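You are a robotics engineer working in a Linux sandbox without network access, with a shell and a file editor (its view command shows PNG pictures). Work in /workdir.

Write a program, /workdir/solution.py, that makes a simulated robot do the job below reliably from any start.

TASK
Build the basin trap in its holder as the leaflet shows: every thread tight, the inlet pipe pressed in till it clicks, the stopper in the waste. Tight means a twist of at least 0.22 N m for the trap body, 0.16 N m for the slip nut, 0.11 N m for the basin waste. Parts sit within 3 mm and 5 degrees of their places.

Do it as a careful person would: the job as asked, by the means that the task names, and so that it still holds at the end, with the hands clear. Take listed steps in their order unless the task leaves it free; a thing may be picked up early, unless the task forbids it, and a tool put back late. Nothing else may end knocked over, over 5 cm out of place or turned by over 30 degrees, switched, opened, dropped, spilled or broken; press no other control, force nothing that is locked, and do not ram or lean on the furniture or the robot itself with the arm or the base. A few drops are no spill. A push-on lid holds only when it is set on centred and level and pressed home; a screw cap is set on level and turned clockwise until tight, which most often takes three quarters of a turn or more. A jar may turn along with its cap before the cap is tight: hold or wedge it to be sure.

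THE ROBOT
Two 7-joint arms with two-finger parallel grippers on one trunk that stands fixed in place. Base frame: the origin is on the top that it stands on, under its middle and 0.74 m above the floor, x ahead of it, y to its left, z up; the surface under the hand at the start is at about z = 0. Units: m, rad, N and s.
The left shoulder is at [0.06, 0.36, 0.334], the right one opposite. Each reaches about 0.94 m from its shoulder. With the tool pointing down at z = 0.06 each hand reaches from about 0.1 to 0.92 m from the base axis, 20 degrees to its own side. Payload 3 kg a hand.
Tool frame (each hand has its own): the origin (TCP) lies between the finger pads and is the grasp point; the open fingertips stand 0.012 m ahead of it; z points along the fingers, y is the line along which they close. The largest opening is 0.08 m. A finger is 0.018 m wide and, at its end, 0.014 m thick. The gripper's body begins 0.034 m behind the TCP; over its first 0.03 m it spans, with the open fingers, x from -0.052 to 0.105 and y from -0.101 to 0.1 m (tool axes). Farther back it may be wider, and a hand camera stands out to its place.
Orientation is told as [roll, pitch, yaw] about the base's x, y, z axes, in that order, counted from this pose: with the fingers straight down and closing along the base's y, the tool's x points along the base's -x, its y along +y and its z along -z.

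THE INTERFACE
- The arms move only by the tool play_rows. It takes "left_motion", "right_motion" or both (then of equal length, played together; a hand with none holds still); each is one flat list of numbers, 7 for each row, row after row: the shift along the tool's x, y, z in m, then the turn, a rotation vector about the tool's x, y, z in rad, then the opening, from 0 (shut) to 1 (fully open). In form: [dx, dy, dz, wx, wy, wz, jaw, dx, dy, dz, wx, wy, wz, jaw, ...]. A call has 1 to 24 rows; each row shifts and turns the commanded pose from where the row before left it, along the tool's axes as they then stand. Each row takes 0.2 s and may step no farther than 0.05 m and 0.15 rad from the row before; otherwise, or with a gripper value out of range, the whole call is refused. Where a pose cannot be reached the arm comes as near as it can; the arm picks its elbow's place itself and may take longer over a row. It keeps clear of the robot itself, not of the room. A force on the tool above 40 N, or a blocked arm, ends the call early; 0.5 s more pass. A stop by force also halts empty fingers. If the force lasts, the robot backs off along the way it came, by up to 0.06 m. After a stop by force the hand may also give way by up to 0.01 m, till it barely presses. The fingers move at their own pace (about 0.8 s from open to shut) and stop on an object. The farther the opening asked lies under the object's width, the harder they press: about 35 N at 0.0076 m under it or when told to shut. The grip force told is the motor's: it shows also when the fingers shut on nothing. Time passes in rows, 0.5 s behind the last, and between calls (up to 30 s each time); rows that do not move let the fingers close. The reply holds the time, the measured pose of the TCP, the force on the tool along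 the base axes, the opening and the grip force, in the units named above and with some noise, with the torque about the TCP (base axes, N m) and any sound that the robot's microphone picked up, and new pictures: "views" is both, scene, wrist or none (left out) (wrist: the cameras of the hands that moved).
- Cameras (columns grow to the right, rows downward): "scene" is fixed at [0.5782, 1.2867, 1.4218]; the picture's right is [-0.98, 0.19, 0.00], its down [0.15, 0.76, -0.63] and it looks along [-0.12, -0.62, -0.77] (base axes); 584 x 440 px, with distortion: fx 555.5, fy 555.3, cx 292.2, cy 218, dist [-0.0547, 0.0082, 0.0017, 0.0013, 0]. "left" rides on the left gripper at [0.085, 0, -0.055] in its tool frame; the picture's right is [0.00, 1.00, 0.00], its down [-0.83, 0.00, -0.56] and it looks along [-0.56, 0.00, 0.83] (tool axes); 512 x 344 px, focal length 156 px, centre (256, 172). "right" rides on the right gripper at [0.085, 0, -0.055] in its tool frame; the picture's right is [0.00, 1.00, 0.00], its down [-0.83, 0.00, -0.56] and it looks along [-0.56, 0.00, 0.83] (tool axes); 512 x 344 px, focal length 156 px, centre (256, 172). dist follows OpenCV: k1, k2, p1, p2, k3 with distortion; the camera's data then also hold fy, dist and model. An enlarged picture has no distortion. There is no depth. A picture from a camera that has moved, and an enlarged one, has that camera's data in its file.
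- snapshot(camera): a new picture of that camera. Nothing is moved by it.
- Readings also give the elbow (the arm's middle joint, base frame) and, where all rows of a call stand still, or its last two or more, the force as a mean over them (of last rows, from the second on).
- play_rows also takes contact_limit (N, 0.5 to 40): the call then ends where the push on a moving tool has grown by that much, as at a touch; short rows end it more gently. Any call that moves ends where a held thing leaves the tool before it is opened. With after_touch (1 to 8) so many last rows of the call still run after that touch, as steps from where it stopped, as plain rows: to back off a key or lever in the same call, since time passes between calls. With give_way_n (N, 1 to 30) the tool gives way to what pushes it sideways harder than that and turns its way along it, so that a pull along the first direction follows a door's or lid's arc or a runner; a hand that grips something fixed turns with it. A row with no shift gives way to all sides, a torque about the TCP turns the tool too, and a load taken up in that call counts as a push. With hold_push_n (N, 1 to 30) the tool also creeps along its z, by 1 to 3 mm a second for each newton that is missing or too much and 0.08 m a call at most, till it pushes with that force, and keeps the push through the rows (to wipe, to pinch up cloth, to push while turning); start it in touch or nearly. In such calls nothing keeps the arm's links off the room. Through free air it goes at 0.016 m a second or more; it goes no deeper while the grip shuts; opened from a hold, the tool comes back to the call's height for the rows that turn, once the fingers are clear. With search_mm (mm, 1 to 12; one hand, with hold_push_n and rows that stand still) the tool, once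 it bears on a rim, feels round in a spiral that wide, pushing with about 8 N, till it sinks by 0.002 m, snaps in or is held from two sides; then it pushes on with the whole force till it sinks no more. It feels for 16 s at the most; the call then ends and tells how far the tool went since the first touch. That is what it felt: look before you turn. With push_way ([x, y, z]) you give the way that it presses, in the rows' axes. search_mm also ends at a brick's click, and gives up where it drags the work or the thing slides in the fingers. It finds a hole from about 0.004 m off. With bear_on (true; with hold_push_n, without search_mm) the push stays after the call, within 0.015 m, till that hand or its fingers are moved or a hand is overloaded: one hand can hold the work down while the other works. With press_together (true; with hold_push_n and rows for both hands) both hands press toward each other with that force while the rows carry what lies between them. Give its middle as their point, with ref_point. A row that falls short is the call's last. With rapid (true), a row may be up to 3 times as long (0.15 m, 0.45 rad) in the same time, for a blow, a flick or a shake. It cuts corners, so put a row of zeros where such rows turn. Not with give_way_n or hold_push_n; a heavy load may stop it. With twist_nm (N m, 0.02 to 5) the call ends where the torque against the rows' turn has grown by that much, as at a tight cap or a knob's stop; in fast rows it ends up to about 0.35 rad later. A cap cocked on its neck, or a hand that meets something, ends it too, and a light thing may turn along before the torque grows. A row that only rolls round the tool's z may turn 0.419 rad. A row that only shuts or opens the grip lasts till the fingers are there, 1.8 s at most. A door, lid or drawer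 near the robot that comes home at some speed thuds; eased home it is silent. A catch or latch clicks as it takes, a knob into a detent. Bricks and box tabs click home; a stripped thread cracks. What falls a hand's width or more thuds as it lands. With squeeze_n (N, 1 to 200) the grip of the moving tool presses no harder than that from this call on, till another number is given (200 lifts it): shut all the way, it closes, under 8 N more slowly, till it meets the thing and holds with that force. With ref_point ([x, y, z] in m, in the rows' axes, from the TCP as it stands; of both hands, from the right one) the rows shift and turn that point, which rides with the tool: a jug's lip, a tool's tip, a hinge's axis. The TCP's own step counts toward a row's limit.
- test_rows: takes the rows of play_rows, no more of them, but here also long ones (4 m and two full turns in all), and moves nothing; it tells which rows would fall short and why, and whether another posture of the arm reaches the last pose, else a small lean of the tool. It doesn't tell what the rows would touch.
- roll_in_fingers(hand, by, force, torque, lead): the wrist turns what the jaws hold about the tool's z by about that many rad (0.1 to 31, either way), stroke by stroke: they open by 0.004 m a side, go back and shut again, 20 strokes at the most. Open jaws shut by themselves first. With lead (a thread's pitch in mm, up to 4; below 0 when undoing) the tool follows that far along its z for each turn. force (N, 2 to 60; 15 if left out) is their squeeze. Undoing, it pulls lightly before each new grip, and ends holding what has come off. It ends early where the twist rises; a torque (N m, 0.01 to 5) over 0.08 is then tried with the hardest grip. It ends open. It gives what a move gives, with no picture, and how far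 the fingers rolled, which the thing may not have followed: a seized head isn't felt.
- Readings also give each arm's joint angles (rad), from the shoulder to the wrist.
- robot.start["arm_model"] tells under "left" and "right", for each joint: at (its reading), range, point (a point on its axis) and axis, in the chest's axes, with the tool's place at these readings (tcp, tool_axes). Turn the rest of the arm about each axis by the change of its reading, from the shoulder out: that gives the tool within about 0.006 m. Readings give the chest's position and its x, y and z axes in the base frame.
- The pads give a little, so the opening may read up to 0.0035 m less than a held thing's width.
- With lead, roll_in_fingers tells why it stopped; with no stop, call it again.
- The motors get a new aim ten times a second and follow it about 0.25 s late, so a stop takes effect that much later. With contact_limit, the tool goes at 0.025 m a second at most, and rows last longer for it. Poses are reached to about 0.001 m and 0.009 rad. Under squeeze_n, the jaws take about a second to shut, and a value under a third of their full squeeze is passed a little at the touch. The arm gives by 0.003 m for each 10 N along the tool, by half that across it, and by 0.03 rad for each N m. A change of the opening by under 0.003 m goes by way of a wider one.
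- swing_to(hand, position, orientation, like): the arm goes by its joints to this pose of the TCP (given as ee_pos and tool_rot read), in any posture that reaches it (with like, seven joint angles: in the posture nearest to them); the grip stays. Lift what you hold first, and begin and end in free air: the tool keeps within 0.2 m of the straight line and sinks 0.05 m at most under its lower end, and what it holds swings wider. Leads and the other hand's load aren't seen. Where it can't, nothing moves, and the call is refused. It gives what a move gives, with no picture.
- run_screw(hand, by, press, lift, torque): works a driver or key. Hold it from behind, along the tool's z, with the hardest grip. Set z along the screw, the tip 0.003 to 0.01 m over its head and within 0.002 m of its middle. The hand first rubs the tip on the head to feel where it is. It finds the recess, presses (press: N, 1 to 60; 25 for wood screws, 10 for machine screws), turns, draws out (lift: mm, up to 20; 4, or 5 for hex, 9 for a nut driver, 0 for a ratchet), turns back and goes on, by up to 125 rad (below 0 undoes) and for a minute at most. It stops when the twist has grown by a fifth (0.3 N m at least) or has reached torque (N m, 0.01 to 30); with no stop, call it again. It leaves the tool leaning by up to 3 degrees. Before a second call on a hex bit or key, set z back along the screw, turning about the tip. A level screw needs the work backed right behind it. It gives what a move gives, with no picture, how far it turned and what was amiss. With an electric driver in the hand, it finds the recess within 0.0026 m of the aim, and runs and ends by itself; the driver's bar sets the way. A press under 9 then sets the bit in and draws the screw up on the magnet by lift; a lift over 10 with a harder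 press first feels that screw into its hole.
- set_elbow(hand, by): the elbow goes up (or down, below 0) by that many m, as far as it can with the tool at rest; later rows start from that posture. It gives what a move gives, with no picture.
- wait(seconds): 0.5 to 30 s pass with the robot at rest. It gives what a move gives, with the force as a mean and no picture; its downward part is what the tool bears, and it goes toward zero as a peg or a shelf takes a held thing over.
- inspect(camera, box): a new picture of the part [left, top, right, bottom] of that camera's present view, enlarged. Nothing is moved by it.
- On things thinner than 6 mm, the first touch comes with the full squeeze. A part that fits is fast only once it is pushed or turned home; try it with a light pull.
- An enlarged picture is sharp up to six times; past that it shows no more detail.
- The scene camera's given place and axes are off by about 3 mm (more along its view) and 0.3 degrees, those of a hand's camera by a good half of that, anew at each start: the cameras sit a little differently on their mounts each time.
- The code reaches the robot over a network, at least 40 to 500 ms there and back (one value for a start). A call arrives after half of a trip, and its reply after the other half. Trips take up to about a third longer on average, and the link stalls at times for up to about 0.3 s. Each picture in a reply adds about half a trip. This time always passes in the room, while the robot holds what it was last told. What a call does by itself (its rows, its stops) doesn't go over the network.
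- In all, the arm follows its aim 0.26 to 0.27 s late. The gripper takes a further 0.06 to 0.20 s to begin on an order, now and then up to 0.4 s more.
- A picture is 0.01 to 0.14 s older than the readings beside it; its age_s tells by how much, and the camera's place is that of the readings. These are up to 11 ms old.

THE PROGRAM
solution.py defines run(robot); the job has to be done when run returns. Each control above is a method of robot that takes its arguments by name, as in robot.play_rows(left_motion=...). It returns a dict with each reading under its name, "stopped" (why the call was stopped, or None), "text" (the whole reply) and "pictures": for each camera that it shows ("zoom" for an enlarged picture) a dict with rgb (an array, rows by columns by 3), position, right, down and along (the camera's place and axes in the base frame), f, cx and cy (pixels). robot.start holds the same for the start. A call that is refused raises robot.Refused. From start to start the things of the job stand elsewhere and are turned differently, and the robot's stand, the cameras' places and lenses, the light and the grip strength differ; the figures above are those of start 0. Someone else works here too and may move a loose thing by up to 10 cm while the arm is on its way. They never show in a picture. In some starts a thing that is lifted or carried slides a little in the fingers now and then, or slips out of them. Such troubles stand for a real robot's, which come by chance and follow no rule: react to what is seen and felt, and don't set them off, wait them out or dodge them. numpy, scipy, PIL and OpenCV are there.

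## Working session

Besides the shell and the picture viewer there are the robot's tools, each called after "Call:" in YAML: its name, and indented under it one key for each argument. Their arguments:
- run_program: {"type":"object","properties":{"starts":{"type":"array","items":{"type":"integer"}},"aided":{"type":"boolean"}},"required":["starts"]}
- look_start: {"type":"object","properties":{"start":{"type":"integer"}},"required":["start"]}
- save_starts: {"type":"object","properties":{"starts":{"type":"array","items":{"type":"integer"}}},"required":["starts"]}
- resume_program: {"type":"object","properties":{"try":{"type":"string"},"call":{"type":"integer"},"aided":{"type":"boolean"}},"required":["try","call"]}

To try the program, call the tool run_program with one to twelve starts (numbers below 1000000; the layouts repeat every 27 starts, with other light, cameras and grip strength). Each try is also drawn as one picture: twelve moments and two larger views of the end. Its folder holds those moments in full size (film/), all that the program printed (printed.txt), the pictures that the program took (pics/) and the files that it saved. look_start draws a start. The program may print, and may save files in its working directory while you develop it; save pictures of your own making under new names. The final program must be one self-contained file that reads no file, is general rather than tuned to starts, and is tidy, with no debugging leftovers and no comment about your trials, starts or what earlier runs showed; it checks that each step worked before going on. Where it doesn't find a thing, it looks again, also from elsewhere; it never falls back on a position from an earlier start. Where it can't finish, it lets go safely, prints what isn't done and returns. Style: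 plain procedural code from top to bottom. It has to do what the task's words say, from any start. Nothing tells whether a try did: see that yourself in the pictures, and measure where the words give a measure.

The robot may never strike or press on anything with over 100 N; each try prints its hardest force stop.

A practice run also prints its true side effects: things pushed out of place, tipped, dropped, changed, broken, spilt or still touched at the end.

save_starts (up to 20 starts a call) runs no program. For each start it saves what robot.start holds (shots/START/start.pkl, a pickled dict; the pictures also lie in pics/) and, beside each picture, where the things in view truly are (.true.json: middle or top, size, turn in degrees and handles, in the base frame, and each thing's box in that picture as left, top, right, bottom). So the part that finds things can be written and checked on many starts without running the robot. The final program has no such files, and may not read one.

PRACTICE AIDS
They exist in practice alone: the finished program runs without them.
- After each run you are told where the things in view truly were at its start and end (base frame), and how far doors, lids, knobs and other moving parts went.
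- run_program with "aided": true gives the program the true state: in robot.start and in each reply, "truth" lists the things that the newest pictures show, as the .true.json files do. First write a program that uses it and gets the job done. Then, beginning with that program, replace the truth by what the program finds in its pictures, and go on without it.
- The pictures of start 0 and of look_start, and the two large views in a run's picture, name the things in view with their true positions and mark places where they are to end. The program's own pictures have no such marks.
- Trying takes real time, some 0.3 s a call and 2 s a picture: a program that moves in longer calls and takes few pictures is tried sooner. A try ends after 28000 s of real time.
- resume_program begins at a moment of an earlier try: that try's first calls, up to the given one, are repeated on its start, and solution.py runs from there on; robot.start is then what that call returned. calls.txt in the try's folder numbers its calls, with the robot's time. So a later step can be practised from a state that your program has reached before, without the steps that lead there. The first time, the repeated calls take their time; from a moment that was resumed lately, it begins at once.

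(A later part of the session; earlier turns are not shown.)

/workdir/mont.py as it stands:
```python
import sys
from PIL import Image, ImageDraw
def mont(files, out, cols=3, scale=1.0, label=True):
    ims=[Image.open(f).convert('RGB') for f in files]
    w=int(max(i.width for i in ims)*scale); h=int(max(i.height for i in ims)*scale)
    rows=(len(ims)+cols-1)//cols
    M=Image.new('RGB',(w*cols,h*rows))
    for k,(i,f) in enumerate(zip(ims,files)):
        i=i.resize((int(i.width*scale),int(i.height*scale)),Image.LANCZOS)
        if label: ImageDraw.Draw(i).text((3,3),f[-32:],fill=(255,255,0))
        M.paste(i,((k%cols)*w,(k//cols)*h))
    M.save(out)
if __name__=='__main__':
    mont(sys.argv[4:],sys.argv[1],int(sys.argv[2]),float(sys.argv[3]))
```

View /workdir/tmp/a.png

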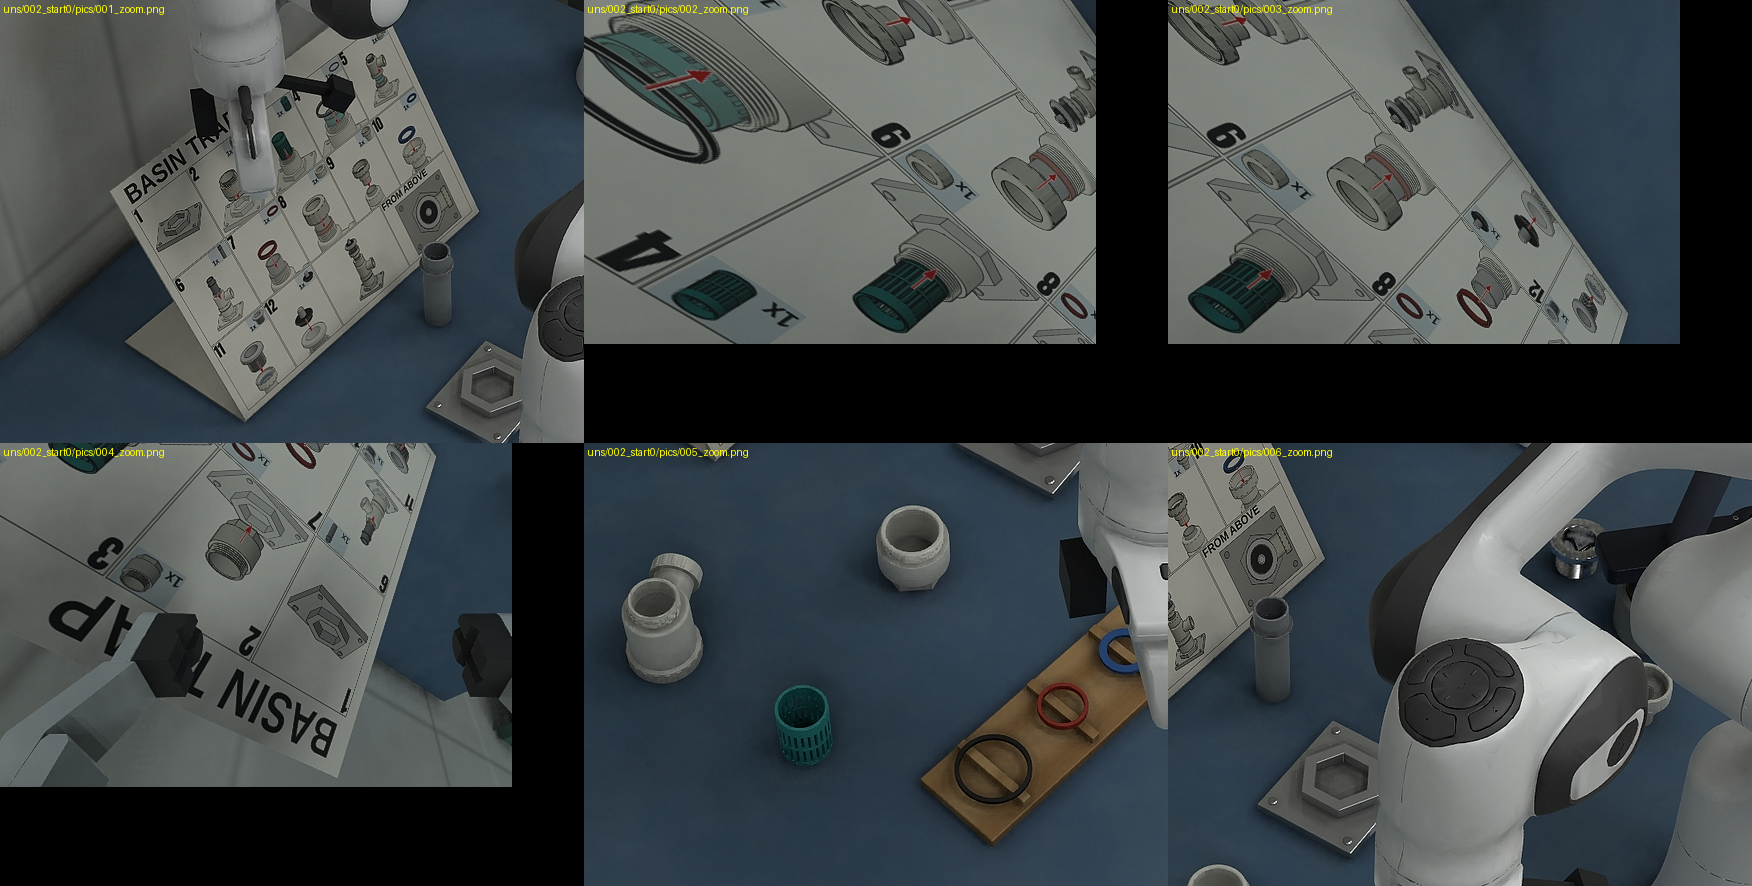

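View /workdir/tmp/b.png

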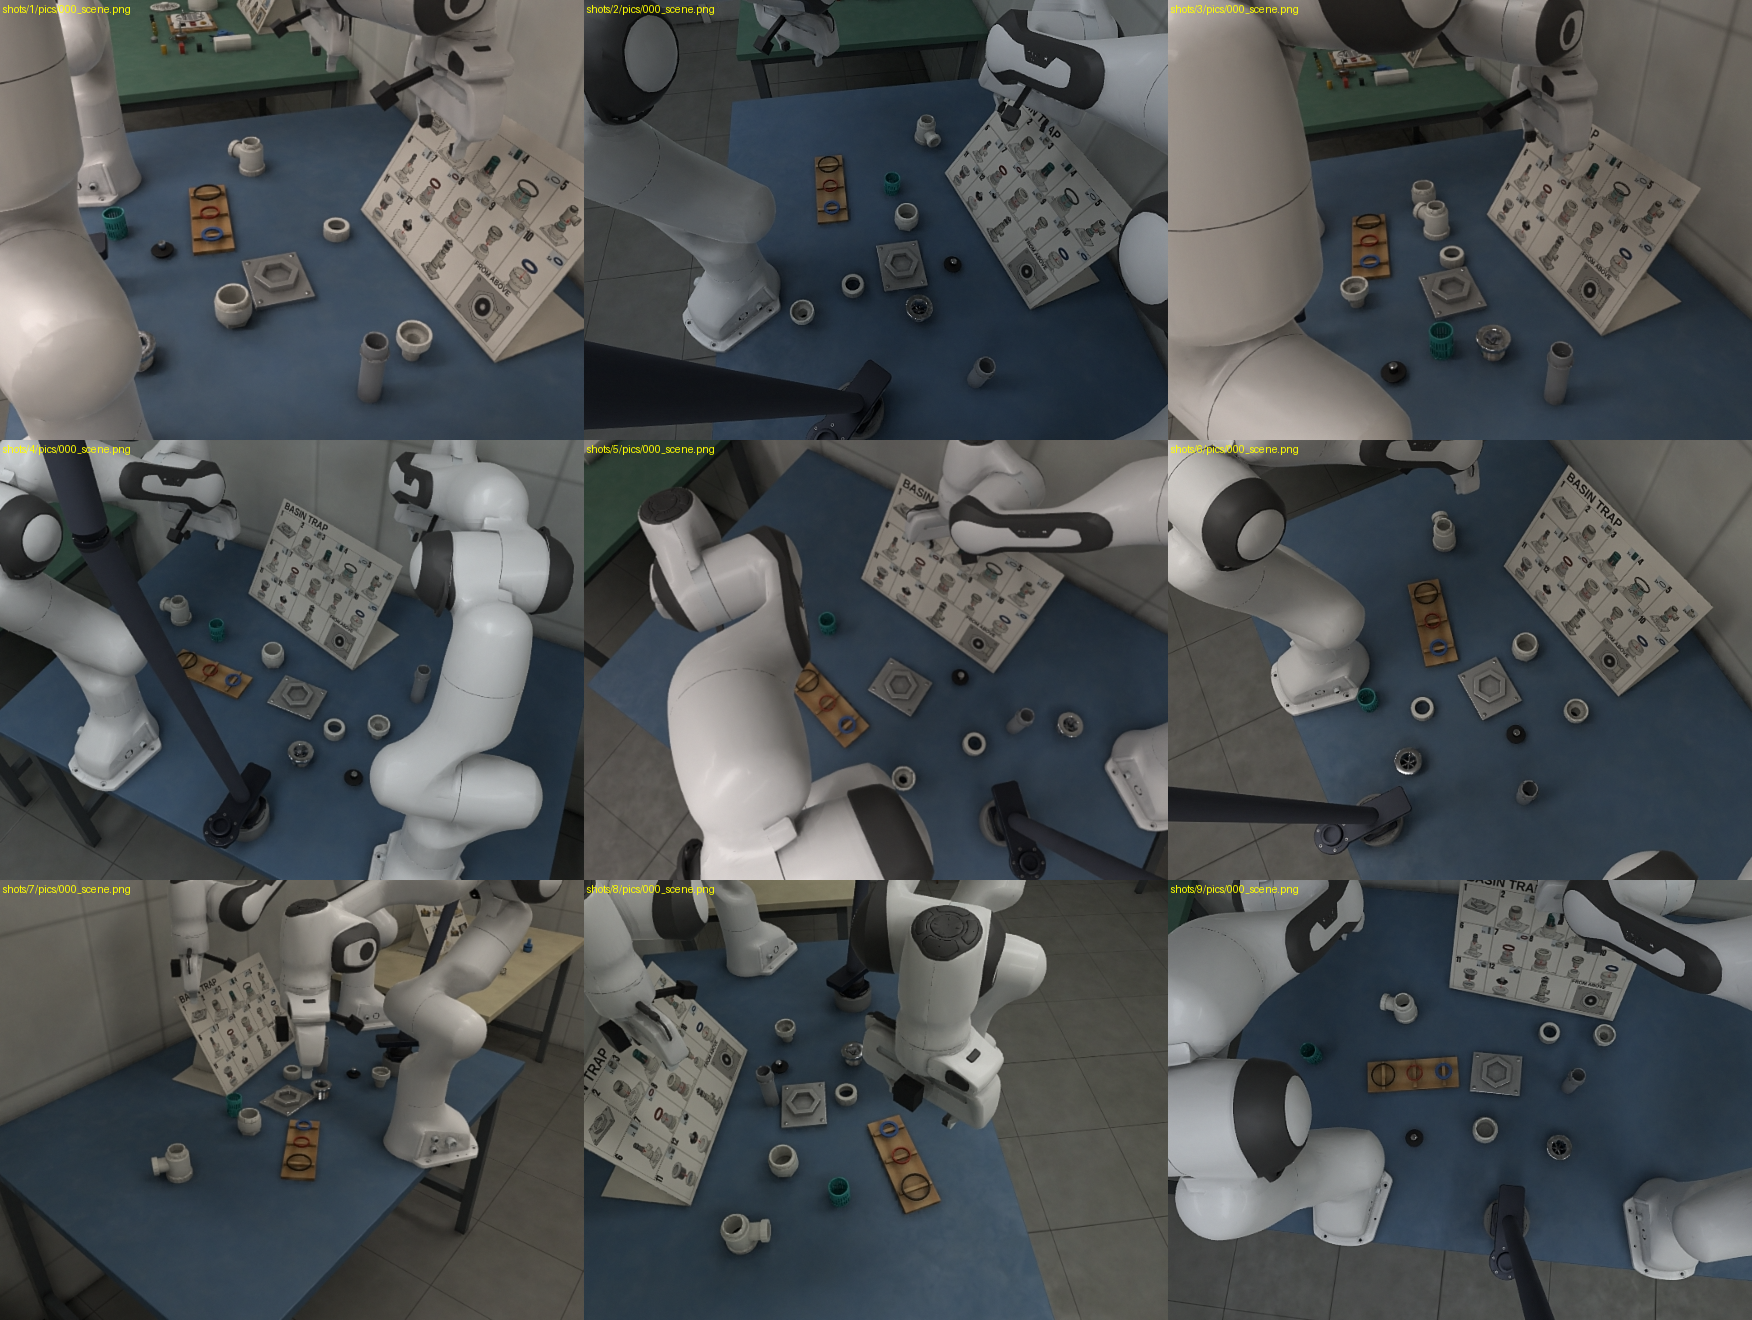

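```bash
cd /workdir; cat > solution.py <<'EOF'
def run(robot):
    for y in (20,90,160,):
        for x in (335,420,500):
            r = robot.inspect(camera='scene', box=[x-10,y,min(x+100,584),y+100])
    print(r['text'])
EOF
python3 - <<'EOF'
import json
for s in range(20):
    j=json.load(open(f'/workdir/shots/{s}/pics/000_scene.json')); print(s,j['position'],j['along'],j['f'],j['dist'][:2], end=' ')
    for c in ('left','right'):
        j=json.load(open(f'/workdir/shots/{s}/pics/000_{c}.json')); print(j['position'],j['f'],end=' ')
    print()
EOF
```

```text
0 [0.5782, 1.2867, 1.4218] [-0.1184, -0.6208, -0.7749] 555.5 [-0.0547, 0.0082] [0.2794, 0.5646, 0.3651] 156.2 [0.488, 0.0149, 0.3388] 156.2 
1 [0.1727, -0.7494, 0.6557] [0.2197, 0.7822, -0.583] 555.5 [-0.0547, 0.0082] [0.446, 0.3095, 0.3107] 156.2 [0.4763, -0.1274, 0.3487] 156.2 
2 [-0.0968, -0.1144, 0.8847] [0.4546, 0.3372, -0.8244] 423.5 [-0.0547, 0.0082] [0.3674, 0.4962, 0.3908] 156.2 [0.485, 0.0265, 0.3793] 156.2 
3 [0.1273, -0.6501, 0.6816] [0.2659, 0.7772, -0.5703] 511.1 [-0.0547, 0.0082] [0.408, 0.4345, 0.3849] 156.2 [0.4006, 0.0102, 0.3653] 156.2 
4 [-0.4413, -0.3409, 1.0938] [0.6005, 0.3053, -0.739] 555.5 [-0.0547, 0.0082] [0.3513, 0.3512, 0.379] 156.2 [0.5911, -0.1378, 0.3764] 156.2 
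5 [0.0108, 0.2771, 1.0592] [0.373, -0.0754, -0.9248] 465.1 [-0.0547, 0.0082] [0.3571, 0.454, 0.3869] 156.2 [0.4827, 0.0008, 0.3047] 156.2 
6 [0.0889, -0.189, 1.1808] [0.1767, 0.3425, -0.9227] 555.5 [-0.0547, 0.0082] [0.3437, 0.5172, 0.3484] 156.2 [0.6098, -0.3602, 0.295] 156.2 
7 [0.4667, 1.4006, 0.8244] [-0.0893, -0.8378, -0.5386] 555.5 [-0.0547, 0.0082] [0.2643, 0.4891, 0.3757] 156.2 [0.4897, 0.0582, 0.3448] 156.2 
8 [0.7211, 0.6584, 0.8363] [-0.4721, -0.3798, -0.7955] 453.7 [-0.0547, 0.0082] [0.2876, 0.4671, 0.3657] 156.2 [0.467, 0.0479, 0.3488] 156.2 
9 [0.0182, 0.0949, 1.0824] [0.2308, 0.0232, -0.9727] 462.0 [-0.0547, 0.0082] [0.4266, 0.4354, 0.3414] 156.2 [0.4703, -0.0744, 0.3884] 156.2 
10 [0.6849, 1.333, 0.3878] [-0.2554, -0.9452, -0.2035] 555.5 [-0.0547, 0.0082] [0.3849, 0.3558, 0.3493] 156.2 [0.5713, -0.1069, 0.3565] 156.2 
11 [0.2356, -0.6212, 0.6432] [0.1119, 0.7922, -0.6] 516.3 [-0.0547, 0.0082] [0.3406, 0.5445, 0.4007] 156.2 [0.399, 0.0266, 0.3888] 156.2 
12 [0.8358, 0.6891, 0.677] [-0.6179, -0.505, -0.6027] 442.6 [-0.0547, 0.0082] [0.383, 0.5147, 0.4052] 156.2 [0.4677, -0.0144, 0.3797] 156.2 
13 [0.4219, 1.0189, 0.7068] [-0.0947, -0.7801, -0.6185] 500.1 [-0.0547, 0.0082] [0.3522, 0.5273, 0.4054] 156.2 [0.3992, 0.0206, 0.3709] 156.2 
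14 [-0.2413, -0.2209, 0.7198] [0.5867, 0.4358, -0.6825] 507.9 [-0.0547, 0.0082] [0.3286, 0.422, 0.3322] 156.2 [0.5721, 0.0175, 0.3207] 156.2 
15 [-0.1458, -0.2428, 0.8611] [0.4544, 0.4773, -0.7521] 458.2 [-0.0547, 0.0082] [0.3706, 0.3666, 0.3904] 156.2 [0.4655, -0.0673, 0.3627] 156.2 
16 [0.0679, -0.7897, 0.6266] [0.1969, 0.8308, -0.5206] 483.7 [-0.0547, 0.0082] [0.4836, 0.3002, 0.3621] 156.2 [0.5132, -0.1541, 0.2979] 156.2 
17 [0.4602, 0.9328, 0.6497] [-0.2095, -0.7849, -0.5831] 516.5 [-0.0547, 0.0082] [0.3576, 0.4629, 0.405] 156.2 [0.4662, 0.0285, 0.3783] 156.2 
18 [-0.3295, -0.138, 0.7637] [0.6777, 0.2991, -0.6717] 555.5 [-0.0547, 0.0082] [0.2686, 0.5067, 0.3866] 156.2 [0.4439, 0.0918, 0.299] 156.2 
19 [-0.2534, -0.254, 0.7903] [0.6011, 0.4183, -0.681] 450.0 [-0.0547, 0.0082] [0.4839, 0.3561, 0.3411] 156.2 [0.4327, -0.0768, 0.3994] 156.2 
```

Call:
run_program:
  starts: [6]

```text
start 6: the program ran to its end; ended at 2 s after 9 calls; force stops 0; side effects: none; picture: runs/003_start6/film.png
truly, at the start (base frame, m): trap cup middle [0.455, 0.194, 0.026], turned 44.0 degrees; hair catcher middle [0.086, 0.241, 0.026], turned -72.0 degrees; cup seal middle [0.317, 0.426, 0.02], turned -105.0 degrees; dip pipe middle [0.289, -0.094, 0.055], turned 32.0 degrees; neck seal middle [0.299, 0.354, 0.021], turned -105.0 degrees; waste washer middle [0.281, 0.286, 0.02], turned -105.0 degrees; waste stopper middle [0.34, 0.03, 0.014], turned 95.0 degrees; trap body middle [0.431, 0.561, 0.037], turned 75.0 degrees; slip nut middle [0.185, 0.174, 0.012], turned -122.0 degrees; inlet pipe middle [0.473, 0.009, 0.024], turned 90.0 degrees; basin waste middle [0.107, 0.078, 0.019], turned -122.0 degrees; seal board middle [0.3, 0.358, 0.009], turned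 -105.0 degrees; trap leaflet middle [0.651, 0.222, 0.133], turned -81.0 degrees
truly, at the end (base frame, m): trap cup middle [0.455, 0.194, 0.026], turned 44.0 degrees; hair catcher middle [0.086, 0.241, 0.026], turned -72.0 degrees; cup seal middle [0.317, 0.426, 0.02], turned -105.0 degrees; dip pipe middle [0.289, -0.094, 0.055], turned 32.0 degrees; neck seal middle [0.299, 0.354, 0.021], turned -105.0 degrees; waste washer middle [0.281, 0.286, 0.02], turned -105.0 degrees; waste stopper middle [0.34, 0.03, 0.014], turned 95.0 degrees; trap body middle [0.431, 0.561, 0.037], turned 75.0 degrees; slip nut middle [0.185, 0.174, 0.012], turned -122.0 degrees; inlet pipe middle [0.473, 0.009, 0.024], turned 90.0 degrees; basin waste middle [0.107, 0.078, 0.019], turned -122.0 degrees; seal board middle [0.3, 0.358, 0.009], turned -105.0 degrees; trap leaflet middle [0.651, 0.222, 0.133], turned -81.0 degrees
4.36 times; it has an f, cx and cy of its own
```

```bash
cd /workdir; cat > tmp/rect.py <<'EOF'
import numpy as np, json, glob, cv2, sys
from PIL import Image
c=np.array([0.651,0.222,0]); a=np.radians(-81)
ex=np.array([np.cos(a),np.sin(a),0]); ey=np.array([-np.sin(a),np.cos(a),0])
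bot=c-ey*0.0965; top=c+ey*0.0965+[0,0,0.265]
W,H=1800,1400
u,v=np.meshgrid(np.linspace(-0.22,0.22,W),np.linspace(1.03,-0.03,H))
P=bot+u[...,None]*ex+v[...,None]*(top-bot)
out=np.zeros((H,W,3),np.uint8)
for f in sorted(glob.glob('runs/003_start6/pics/*zoom.json')):
    j=json.load(open(f)); im=np.array(Image.open(f[:-4]+'png').convert('RGB'))
    d=P-j['position']; z=d@j['along']
    x=(d@j['right']/z*j['f']+j['cx']).astype('f4'); y=(d@j['down']/z*j['f']+j['cy']).astype('f4')
    m=(x>1)&(y>1)&(x<im.shape[1]-2)&(y<im.shape[0]-2)
    out[m]=cv2.remap(im,x,y,cv2.INTER_CUBIC)[m]
Image.fromarray(np.clip(out*1.4,0,255).astype('u1')).save('tmp/a.png')
EOF
python3 tmp/rect.py
```

```text
(no output)
```

View /workdir/tmp/a.png

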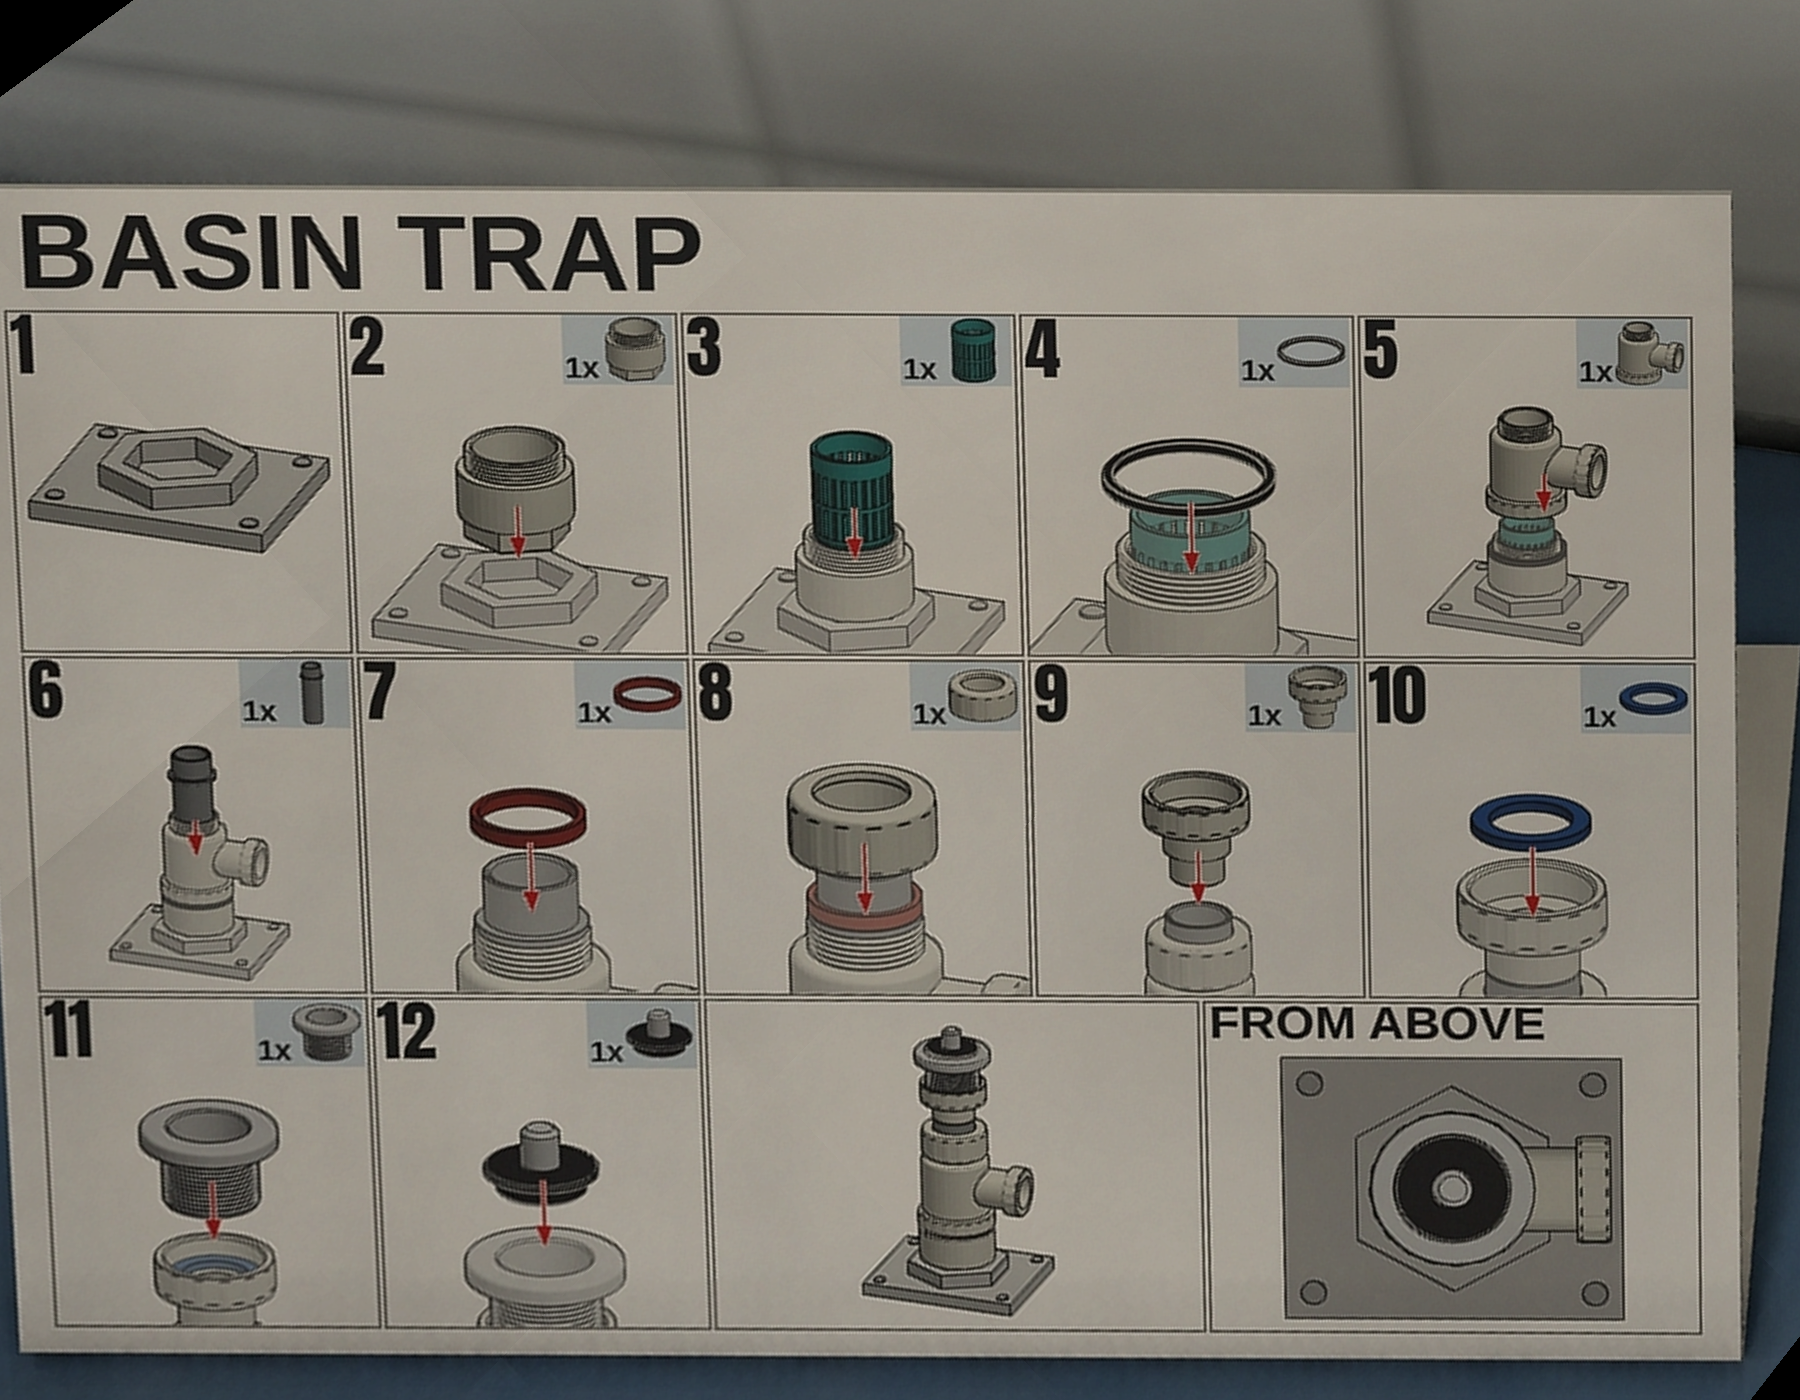

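```bash
cd /workdir
cat > devlib.py <<'EOF'
import numpy as np, pickle, os, sys
from scipy.spatial.transform import Rotation as Rot
R0=np.diag([-1.,1,-1])
S={}
def rot(rpy): return Rot.from_euler('xyz',rpy).as_matrix()@R0
def down(yaw): return rot([0,0,yaw])
def upd(r):
    S['r']=r; return r
def pose(h): return np.array(S['r'][h+'_ee_pos']), rot(S['r'][h+'_tool_rot'])
def brief(h,r=None):
    r=r or S['r']
    return f"t={r['time']} p={np.round(r[h+'_ee_pos'],4)} r={np.round(r[h+'_tool_rot'],3)} F={r[h+'_ft_force']} T={r[h+'_torque']} o={r[h+'_opening']} g={r[h+'_grip_force']} stop={r['stopped']}"
def extra(r):
    return ' | '.join(l for l in r['text'].split('\n') if not l.startswith(('left_','right_','chest','time:')))
def play(h,rows,**k):
    return upd(S['robot'].play_rows(**{h+'_motion':[float(v) for v in np.ravel(rows)]},**k))
def move(h,p,R=None,jaw=None,step=0.045,**k):
    p0,Ra=pose(h); p=np.array(p,float)
    if R is None: R=Ra
    if jaw is None: jaw=S.get(h+'jaw',1)
    S[h+'jaw']=jaw
    w=Rot.from_matrix(Ra.T@R).as_rotvec()
    n=int(max(1,np.ceil(np.linalg.norm(p-p0)/step),np.ceil(np.linalg.norm(w)/0.14)))
    rows=[];Rk=Ra
    for i in range(n):
        rows.append([*(Rk.T@(p-p0)/n),*(w/n),jaw]); Rk=Rk@Rot.from_rotvec(w/n).as_matrix()
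    for i in range(0,n,24):
        r=play(h,rows[i:i+24],**k)
        if r['stopped']: break
    return r
def turn(h,a,jaw=None,**k):
    if jaw is None: jaw=S.get(h+'jaw',1)
    n=int(np.ceil(abs(a)/0.4))
    return play(h,[[0,0,0,0,0,-a/n,jaw]]*n,**k)
def cam(h):
    p,R=pose(h)
    a=np.radians(34.1)
    return dict(position=p+R@[0.085,0,-0.055],right=R@[0,1,0],down=R@[-np.cos(a),0,-np.sin(a)],along=R@[-np.sin(a),0,np.cos(a)],f=156.2,cx=256,cy=172)
def proj(c,P):
    d=np.asarray(P)-c['position']; z=d@c['along']
    return np.stack([d@c['right']/z*c['f']+c['cx'],d@c['down']/z*c['f']+c['cy']],-1)
def zoom(h,P,rad,c=None,cname=None):
    c=c or cam(h); u=proj(c,P); z=(np.array(P)-c['position'])@c['along']
    W,H=(584,440) if cname=='scene' else (512,344)
    hh=min(max(rad/z*c['f'],H/12),H/2); ww=hh*W/H
    x=np.clip(u[0],ww,W-ww); y=np.clip(u[1],hh,H-hh)
    return S['robot'].inspect(camera=cname or h,box=[int(x-ww),int(y-hh),int(x+ww),int(y+hh)])['pictures']['zoom']
def truth(r=None):
    return {t['name']:t for t in (r or S['r']).get('truth',[])}
def init(robot):
    S['robot']=robot; upd(robot.start)
    np.set_printoptions(suppress=True,precision=4,linewidth=200)
EOF
cat > ex1.py <<'EOF'
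def run(robot):
    init(robot)
    print(os.getcwd(), os.listdir('.'), os.path.exists('/workdir/devlib.py'))
    T=truth(); h='left'
    for a in (1,-1):
      for hh in ('left','right'):
        r=robot.test_rows(**{hh+'_motion':[0,0,0,0,0,a*0.3,1]*15}); print(hh,a,r.keys(),r['text'])
    r=move(h,[0.33,0.3,0.25],down(-0.5),views='wrist'); print(r['text']); print({k:v for k,v in r['pictures']['left'].items() if k!='rgb'}); print(cam(h))
    for i in range(3):
        r=play(h,[[0,0,0,0,0,0,1]]); print(brief(h))
    r=move(h,[0.33,0.3,0.25],down(-0.5)); print(brief(h))
    r=move(h,[0.33,0.3,0.25],down(-0.5)); print(brief(h))
    items=[('trap body',-0.0),('cup seal',0),('neck seal',0),('waste washer',0),('trap cup',0),('waste stopper',-0.8),('inlet pipe',-0.8),('dip pipe',-0.8)]
    for n,yaw in items:
        t=T[n]; c=np.array(t['centre']); top=t['foot_top_z'][1]
        move(h,[*pose(h)[0][:2],0.2])
        move(h,[c[0],c[1],0.2],down(yaw))
        move(h,[c[0],c[1],top+0.04],down(yaw)); print(n,c,brief(h))
        zoom(h,c,0.045)
    move(h,[*pose(h)[0][:2],0.2])
    move(h,[0.34,0.16,0.2],down(0))
    move(h,[0.34,0.16,0.1],down(0))
    zoom(h,[0.34,0.16,0.01],0.08)
    r=robot.snapshot(camera='left'); print(r['text'],r.keys())
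EOF
cat devlib.py ex1.py > solution.py
```

```text
(no output)
```

Call:
run_program:
  starts: [6]
  aided: true

```text
start 6: the program ran to its end; ended at 47 s after 47 calls; force stops 0; side effects: none; picture: runs/004_start6/film.png
truly, at the start (base frame, m): trap cup middle [0.455, 0.194, 0.026], turned 44.0 degrees; hair catcher middle [0.086, 0.241, 0.026], turned -72.0 degrees; cup seal middle [0.317, 0.426, 0.02], turned -105.0 degrees; dip pipe middle [0.289, -0.094, 0.055], turned 32.0 degrees; neck seal middle [0.299, 0.354, 0.021], turned -105.0 degrees; waste washer middle [0.281, 0.286, 0.02], turned -105.0 degrees; waste stopper middle [0.34, 0.03, 0.014], turned 95.0 degrees; trap body middle [0.431, 0.561, 0.037], turned 75.0 degrees; slip nut middle [0.185, 0.174, 0.012], turned -122.0 degrees; inlet pipe middle [0.473, 0.009, 0.024], turned 90.0 degrees; basin waste middle [0.107, 0.078, 0.019], turned -122.0 degrees; seal board middle [0.3, 0.358, 0.009], turned -105.0 degrees; trap leaflet middle [0.651, 0.222, 0.133], turned -81.0 degrees
truly, at the end (base frame, m): trap cup middle [0.455, 0.194, 0.026], turned 44.0 degrees; cup seal middle [0.317, 0.426, 0.02], turned -105.0 degrees; dip pipe middle [0.289, -0.094, 0.055], turned 32.0 degrees; neck seal middle [0.299, 0.354, 0.021], turned -105.0 degrees; waste washer middle [0.281, 0.286, 0.02], turned -105.0 degrees; waste stopper middle [0.34, 0.03, 0.014], turned 95.0 degrees; trap body middle [0.431, 0.561, 0.037], turned 75.0 degrees; inlet pipe middle [0.473, 0.009, 0.024], turned 90.0 degrees; basin waste middle [0.107, 0.078, 0.019], turned -122.0 degrees; seal board middle [0.3, 0.358, 0.009], turned -105.0 degrees; trap leaflet middle [0.651, 0.222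, 0.133], turned -81.0 degrees
 a turn about the tool's z of: [4.189, -2.967]
chest position: [0.0001, 0.0001, 0.3339]
chest axes: [[1.0, 0.0, 0.0], [0.0, 1.0, 0.0], [0.0, 0.0, 1.0]]
{'position': array([0.2546, 0.3415, 0.3038]), 'right': array([0.4785, 0.8781, 0.0079]), 'down': array([ 0.7243, -0.3998,  0.5618]), 'along': array([ 0.4965, -0.2631, -0.8272]), 'f': 156.2, 'cx': 256.0, 'cy': 172.0, 'age_s': 0.033}
{'position': array([0.2547, 0.3411, 0.3046]), 'right': array([0.4785, 0.878 , 0.007 ]), 'down': array([ 0.7262, -0.4002,  0.559 ]), 'along': array([ 0.4936, -0.2624, -0.8292]), 'f': 156.2, 'cx': 256, 'cy': 172}
t=3.3 p=[0.3295 0.3006 0.2494] r=[ 0.002  0.002 -0.497] F=[-0.4, 0.5, 0.3] T=[-0.02, 0.02, 0.0] o=0.0801 g=0.1 stop=None
t=4.2 p=[0.3295 0.3006 0.2494] r=[ 0.002  0.002 -0.497] F=[0.6, -0.2, -0.1] T=[-0.01, 0.0, 0.0] o=0.0801 g=0.0 stop=None
t=5.0 p=[0.3295 0.3006 0.2494] r=[ 0.002  0.002 -0.497] F=[-0.7, -0.1, 0.5] T=[0.03, -0.03, 0.04] o=0.0801 g=0.1 stop=None
t=5.9 p=[0.3301 0.2994 0.2502] r=[ 0.002  0.002 -0.497] F=[-0.4, 0.2, -0.3] T=[0.01, -0.05, -0.02] o=0.0801 g=0.1 stop=None
t=6.7 p=[0.3302 0.2996 0.2502] r=[-0.007  0.    -0.506] F=[0.3, 0.6, 0.0] T=[0.0, -0.03, -0.02] o=0.0801 g=0.1 stop=None
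trap body [0.431 0.561 0.037] t=12.0 p=[0.4296 0.5588 0.1124] r=[0.    0.002 0.002] F=[-0.8, -0.5, -0.2] T=[0.01, -0.03, -0.05] o=0.0801 g=0.1 stop=None
cup seal [0.317 0.426 0.02 ] t=17.3 p=[0.3182 0.4268 0.064 ] r=[-0.003  0.005 -0.002] F=[0.0, 0.3, 0.5] T=[0.0, 0.01, -0.01] o=0.0801 g=0.0 stop=None
neck seal [0.299 0.354 0.021] t=21.5 p=[0.3136 0.4116 0.1965] r=[-0.004  0.005  0.   ] F=[0.0, -0.1, 1.1] T=[0.01, 0.0, 0.02] o=0.0801 g=0.1 stop=None
waste washer [0.281 0.286 0.02 ] t=24.3 p=[0.3132 0.4112 0.2005] r=[-0.004  0.005  0.   ] F=[-0.1, -1.0, -0.2] T=[0.0, 0.01, 0.04] o=0.0801 g=0.1 stop=None
trap cup [0.455 0.194 0.026] t=28.5 p=[0.4548 0.1923 0.0926] r=[0.    0.004 0.002] F=[0.1, -1.0, -0.4] T=[0.04, -0.03, 0.01] o=0.0801 g=0.1 stop=None
waste stopper [0.34  0.03  0.014] t=33.5 p=[0.3398 0.0307 0.0683] r=[-0.006  0.002 -0.794] F=[0.0, -0.3, 0.8] T=[-0.02, 0.03, 0.02] o=0.0801 g=0.0 stop=None
inlet pipe [0.473 0.009 0.024] t=37.4 p=[0.4739 0.0076 0.0861] r=[ 0.     0.    -0.803] F=[0.2, 0.7, -0.3] T=[-0.01, 0.01, -0.02] o=0.0801 g=0.1 stop=None
dip pipe [ 0.289 -0.094  0.055] t=41.7 p=[ 0.2896 -0.0934  0.1493] r=[ 0.002  0.002 -0.798] F=[-0.1, -0.2, -0.3] T=[0.0, 0.03, 0.0] o=0.0801 g=0.1 stop=None
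taken dict_keys(['stopped', 'text', 'taken', 'truth', 'pictures'])
```

```bash
cd /workdir; head -40 runs/004_start6/printed.txt | cut -c1-700; ls runs/004_start6/pics | tr '\n' ' '; python3 mont.py tmp/a.png 3 1 runs/004_start6/pics/*_zoom.png
```

```text
/workdir/runs/004_start6 ['.link', 'solution.py', 'printed.txt', 'pics'] True
left 1 dict_keys(['stopped', 'text', 'left hand would fall short', 'truth', 'pictures']) left hand would fall short: row 15 (row 15: joint 2, 7 at its end (1 is at the shoulder); short by 0.001 m and 0.279 rad; another posture of the arm reaches the last pose)
right 1 dict_keys(['stopped', 'text', 'right hand would fall short', 'truth', 'pictures']) right hand would fall short: row 10, 11, 12, 13, 14, 15 (row 10: joint 7 at its end (1 is at the shoulder); short by 0.0 m and 0.244 rad; another posture of the arm reaches the last pose)
left -1 dict_keys(['stopped', 'text', 'left hand would fall short', 'truth', 'pictures']) left hand would fall short: row 12, 13, 14, 15 (row 12: joint 2, 7 at its end (1 is at the shoulder); short by 0.001 m and 0.14 rad; another posture of the arm reaches the last pose)
right -1 dict_keys(['stopped', 'text', 'right hand would fall short', 'truth', 'pictures']) right hand would fall short: row 15 (row 15: joint 7 at its end (1 is at the shoulder); short by 0.001 m and 0.157 rad; another posture of the arm reaches the last pose)
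time: 2.4
left_ee_pos: [0.3294, 0.3008, 0.2494]
left_tool_rot: [0.007, 0.002, -0.499]
left_ft_force: [-0.4, -0.1, -0.1]
left_torque: [-0.03, -0.02, 0.01]
left_opening: 0.0801
left_grip_force: 0.1
left_joint angles: [0.014, -0.833, 0.243, 2.998, 0.209, 0.97, -0.438]
left_elbow: [-0.1225, 0.342, 0.6038]
right_ee_pos: [0.6942, -0.3599, 0.2406]
right_tool_rot: [0.0, 0.0, 0.0]
right_ft_force: [0.6, 0.0, 0.3]
right_torque: [0.03, 0.02, 0.02]
right_opening: 0.0801
right_grip_force: 0.0
right_joint angles: [0.079, 0.351, -0.087, 1.84, 0.037, 0.955, -0.023]
right_elbow: [0.2474, -0.3546, 0.6028]
left joints allow a turn about the tool's z of: [4.189, -2.967]
chest position: [0.0001, 0.0001, 0.3339]
chest axes: [[1.0, 0.0, 0.0], [0.0, 1.0, 0.0], [0.0, 0.0, 1.0]]
{'position': array([0.2546, 0.3415, 0.3038]), 'right': array([0.4785, 0.8781, 0.0079]), 'down': array([ 0.7243, -0.3998,  0.5618]), 'along': array([ 0.4965, -0.2631, -0.8272]), 'f': 156.2, 'cx': 256.0, 'cy': 172.0, 'age_s': 0.033}
{'position': array([0.2547, 0.3411, 0.3046]), 'right': array([0.4785, 0.878 , 0.007 ]), 'down': array([ 0.7262, -0.4002,  0.559 ]), 'along': array([ 0.4936, -0.2624, -0.8292]), 'f': 156.2, 'cx': 256, 'cy': 172}
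t=3.3 p=[0.3295 0.3006 0.2494] r=[ 0.002  0.002 -0.497] F=[-0.4, 0.5, 0.3] T=[-0.02, 0.02, 0.0] o=0.0801 g=0.1 stop=None
t=4.2 p=[0.3295 0.3006 0.2494] r=[ 0.002  0.002 -0.497] F=[0.6, -0.2, -0.1] T=[-0.01, 0.0, 0.0] o=0.0801 g=0.0 stop=None
t=5.0 p=[0.3295 0.3006 0.2494] r=[ 0.002  0.002 -0.497] F=[-0.7, -0.1, 0.5] T=[0.03, -0.03, 0.04] o=0.0801 g=0.1 stop=None
t=5.9 p=[0.3301 0.2994 0.2502] r=[ 0.002  0.002 -0.497] F=[-0.4, 0.2, -0.3] T=[0.01, -0.05, -0.02] o=0.0801 g=0.1 stop=None
t=6.7 p=[0.3302 0.2996 0.2502] r=[-0.007  0.    -0.506] F=[0.3, 0.6, 0.0] T=[0.0, -0.03, -0.02] o=0.0801 g=0.1 stop=None
trap body [0.431 0.561 0.037] t=12.0 p=[0.4296 0.5588 0.1124] r=[0.    0.002 0.002] F=[-0.8, -0.5, -0.2] T=[0.01, -0.03, -0.05] o=0.0801 g=0.1 stop=None
cup seal [0.317 0.426 0.02 ] t=17.3 p=[0.3182 0.4268 0.064 ] r=[-0.003  0.005 -0.002] F=[0.0, 0.3, 0.5] T=[0.0, 0.01, -0.01] o=0.0801 g=0.0 stop=None
neck seal [0.299 0.354 0.021] t=21.5 p=[0.3136 0.4116 0.1965] r=[-0.004  0.005  0.   ] F=[0.0, -0.1, 1.1] T=[0.01, 0.0, 0.02] o=0.0801 g=0.1 stop=None
waste washer [0.281 0.286 0.02 ] t=24.3 p=[0.3132 0.4112 0.2005] r=[-0.004  0.005  0.   ] F=[-0.1, -1.0, -0.2] T=[0.0, 0.01, 0.04] o=0.0801 g=0.1 stop=None
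trap cup [0.455 0.194 0.026] t=28.5 p=[0.4548 0.1923 0.0926] r=[0.    0.004 0.002] F=[0.1, -1.0, -0.4] T=[0.04, -0.03, 0.01] o=0.0801 g=0.1 stop=None
waste stopper [0.34  0.03  0.014] t=33.5 p=[0.3398 0.0307 0.0683] r=[-0.006  0.002 -0.794] F=[0.0, -0.3, 0.8] T=[-0.02, 0.03, 0.02] o=0.0801 g=0.0 stop=None
inlet pipe [0.473 0.009 0.024] t=37.4 p=[0.4739 0.0076 0.0861] r=[ 0.     0.    -0.803] F=[0.2, 0.7, -0.3] T=[-0.01, 0.01, -0.02] o=0.0801 g=0.1 stop=None
dip pipe [ 0.289 -0.094  0.055] t=41.7 p=[ 0.2896 -0.0934  0.1493] r=[ 0.002  0.002 -0.798] F=[-0.1, -0.2, -0.3] T=[0.0, 0.03, 0.0] o=0.0801 g=0.1 stop=None
000_left.json 000_left.png 000_right.json 000_right.png 000_scene.json 000_scene.png 005_left.json 005_left.png 016_zoom.json 016_zoom.png 021_zoom.json 021_zoom.png 025_zoom.json 025_zoom.png 030_zoom.json 030_zoom.png 035_zoom.json 035_zoom.png 039_zoom.json 039_zoom.png 044_zoom.json 044_zoom.png 049_zoom.json 049_zoom.png 054_zoom.json 054_zoom.png 055_left.json 055_left.png 
```

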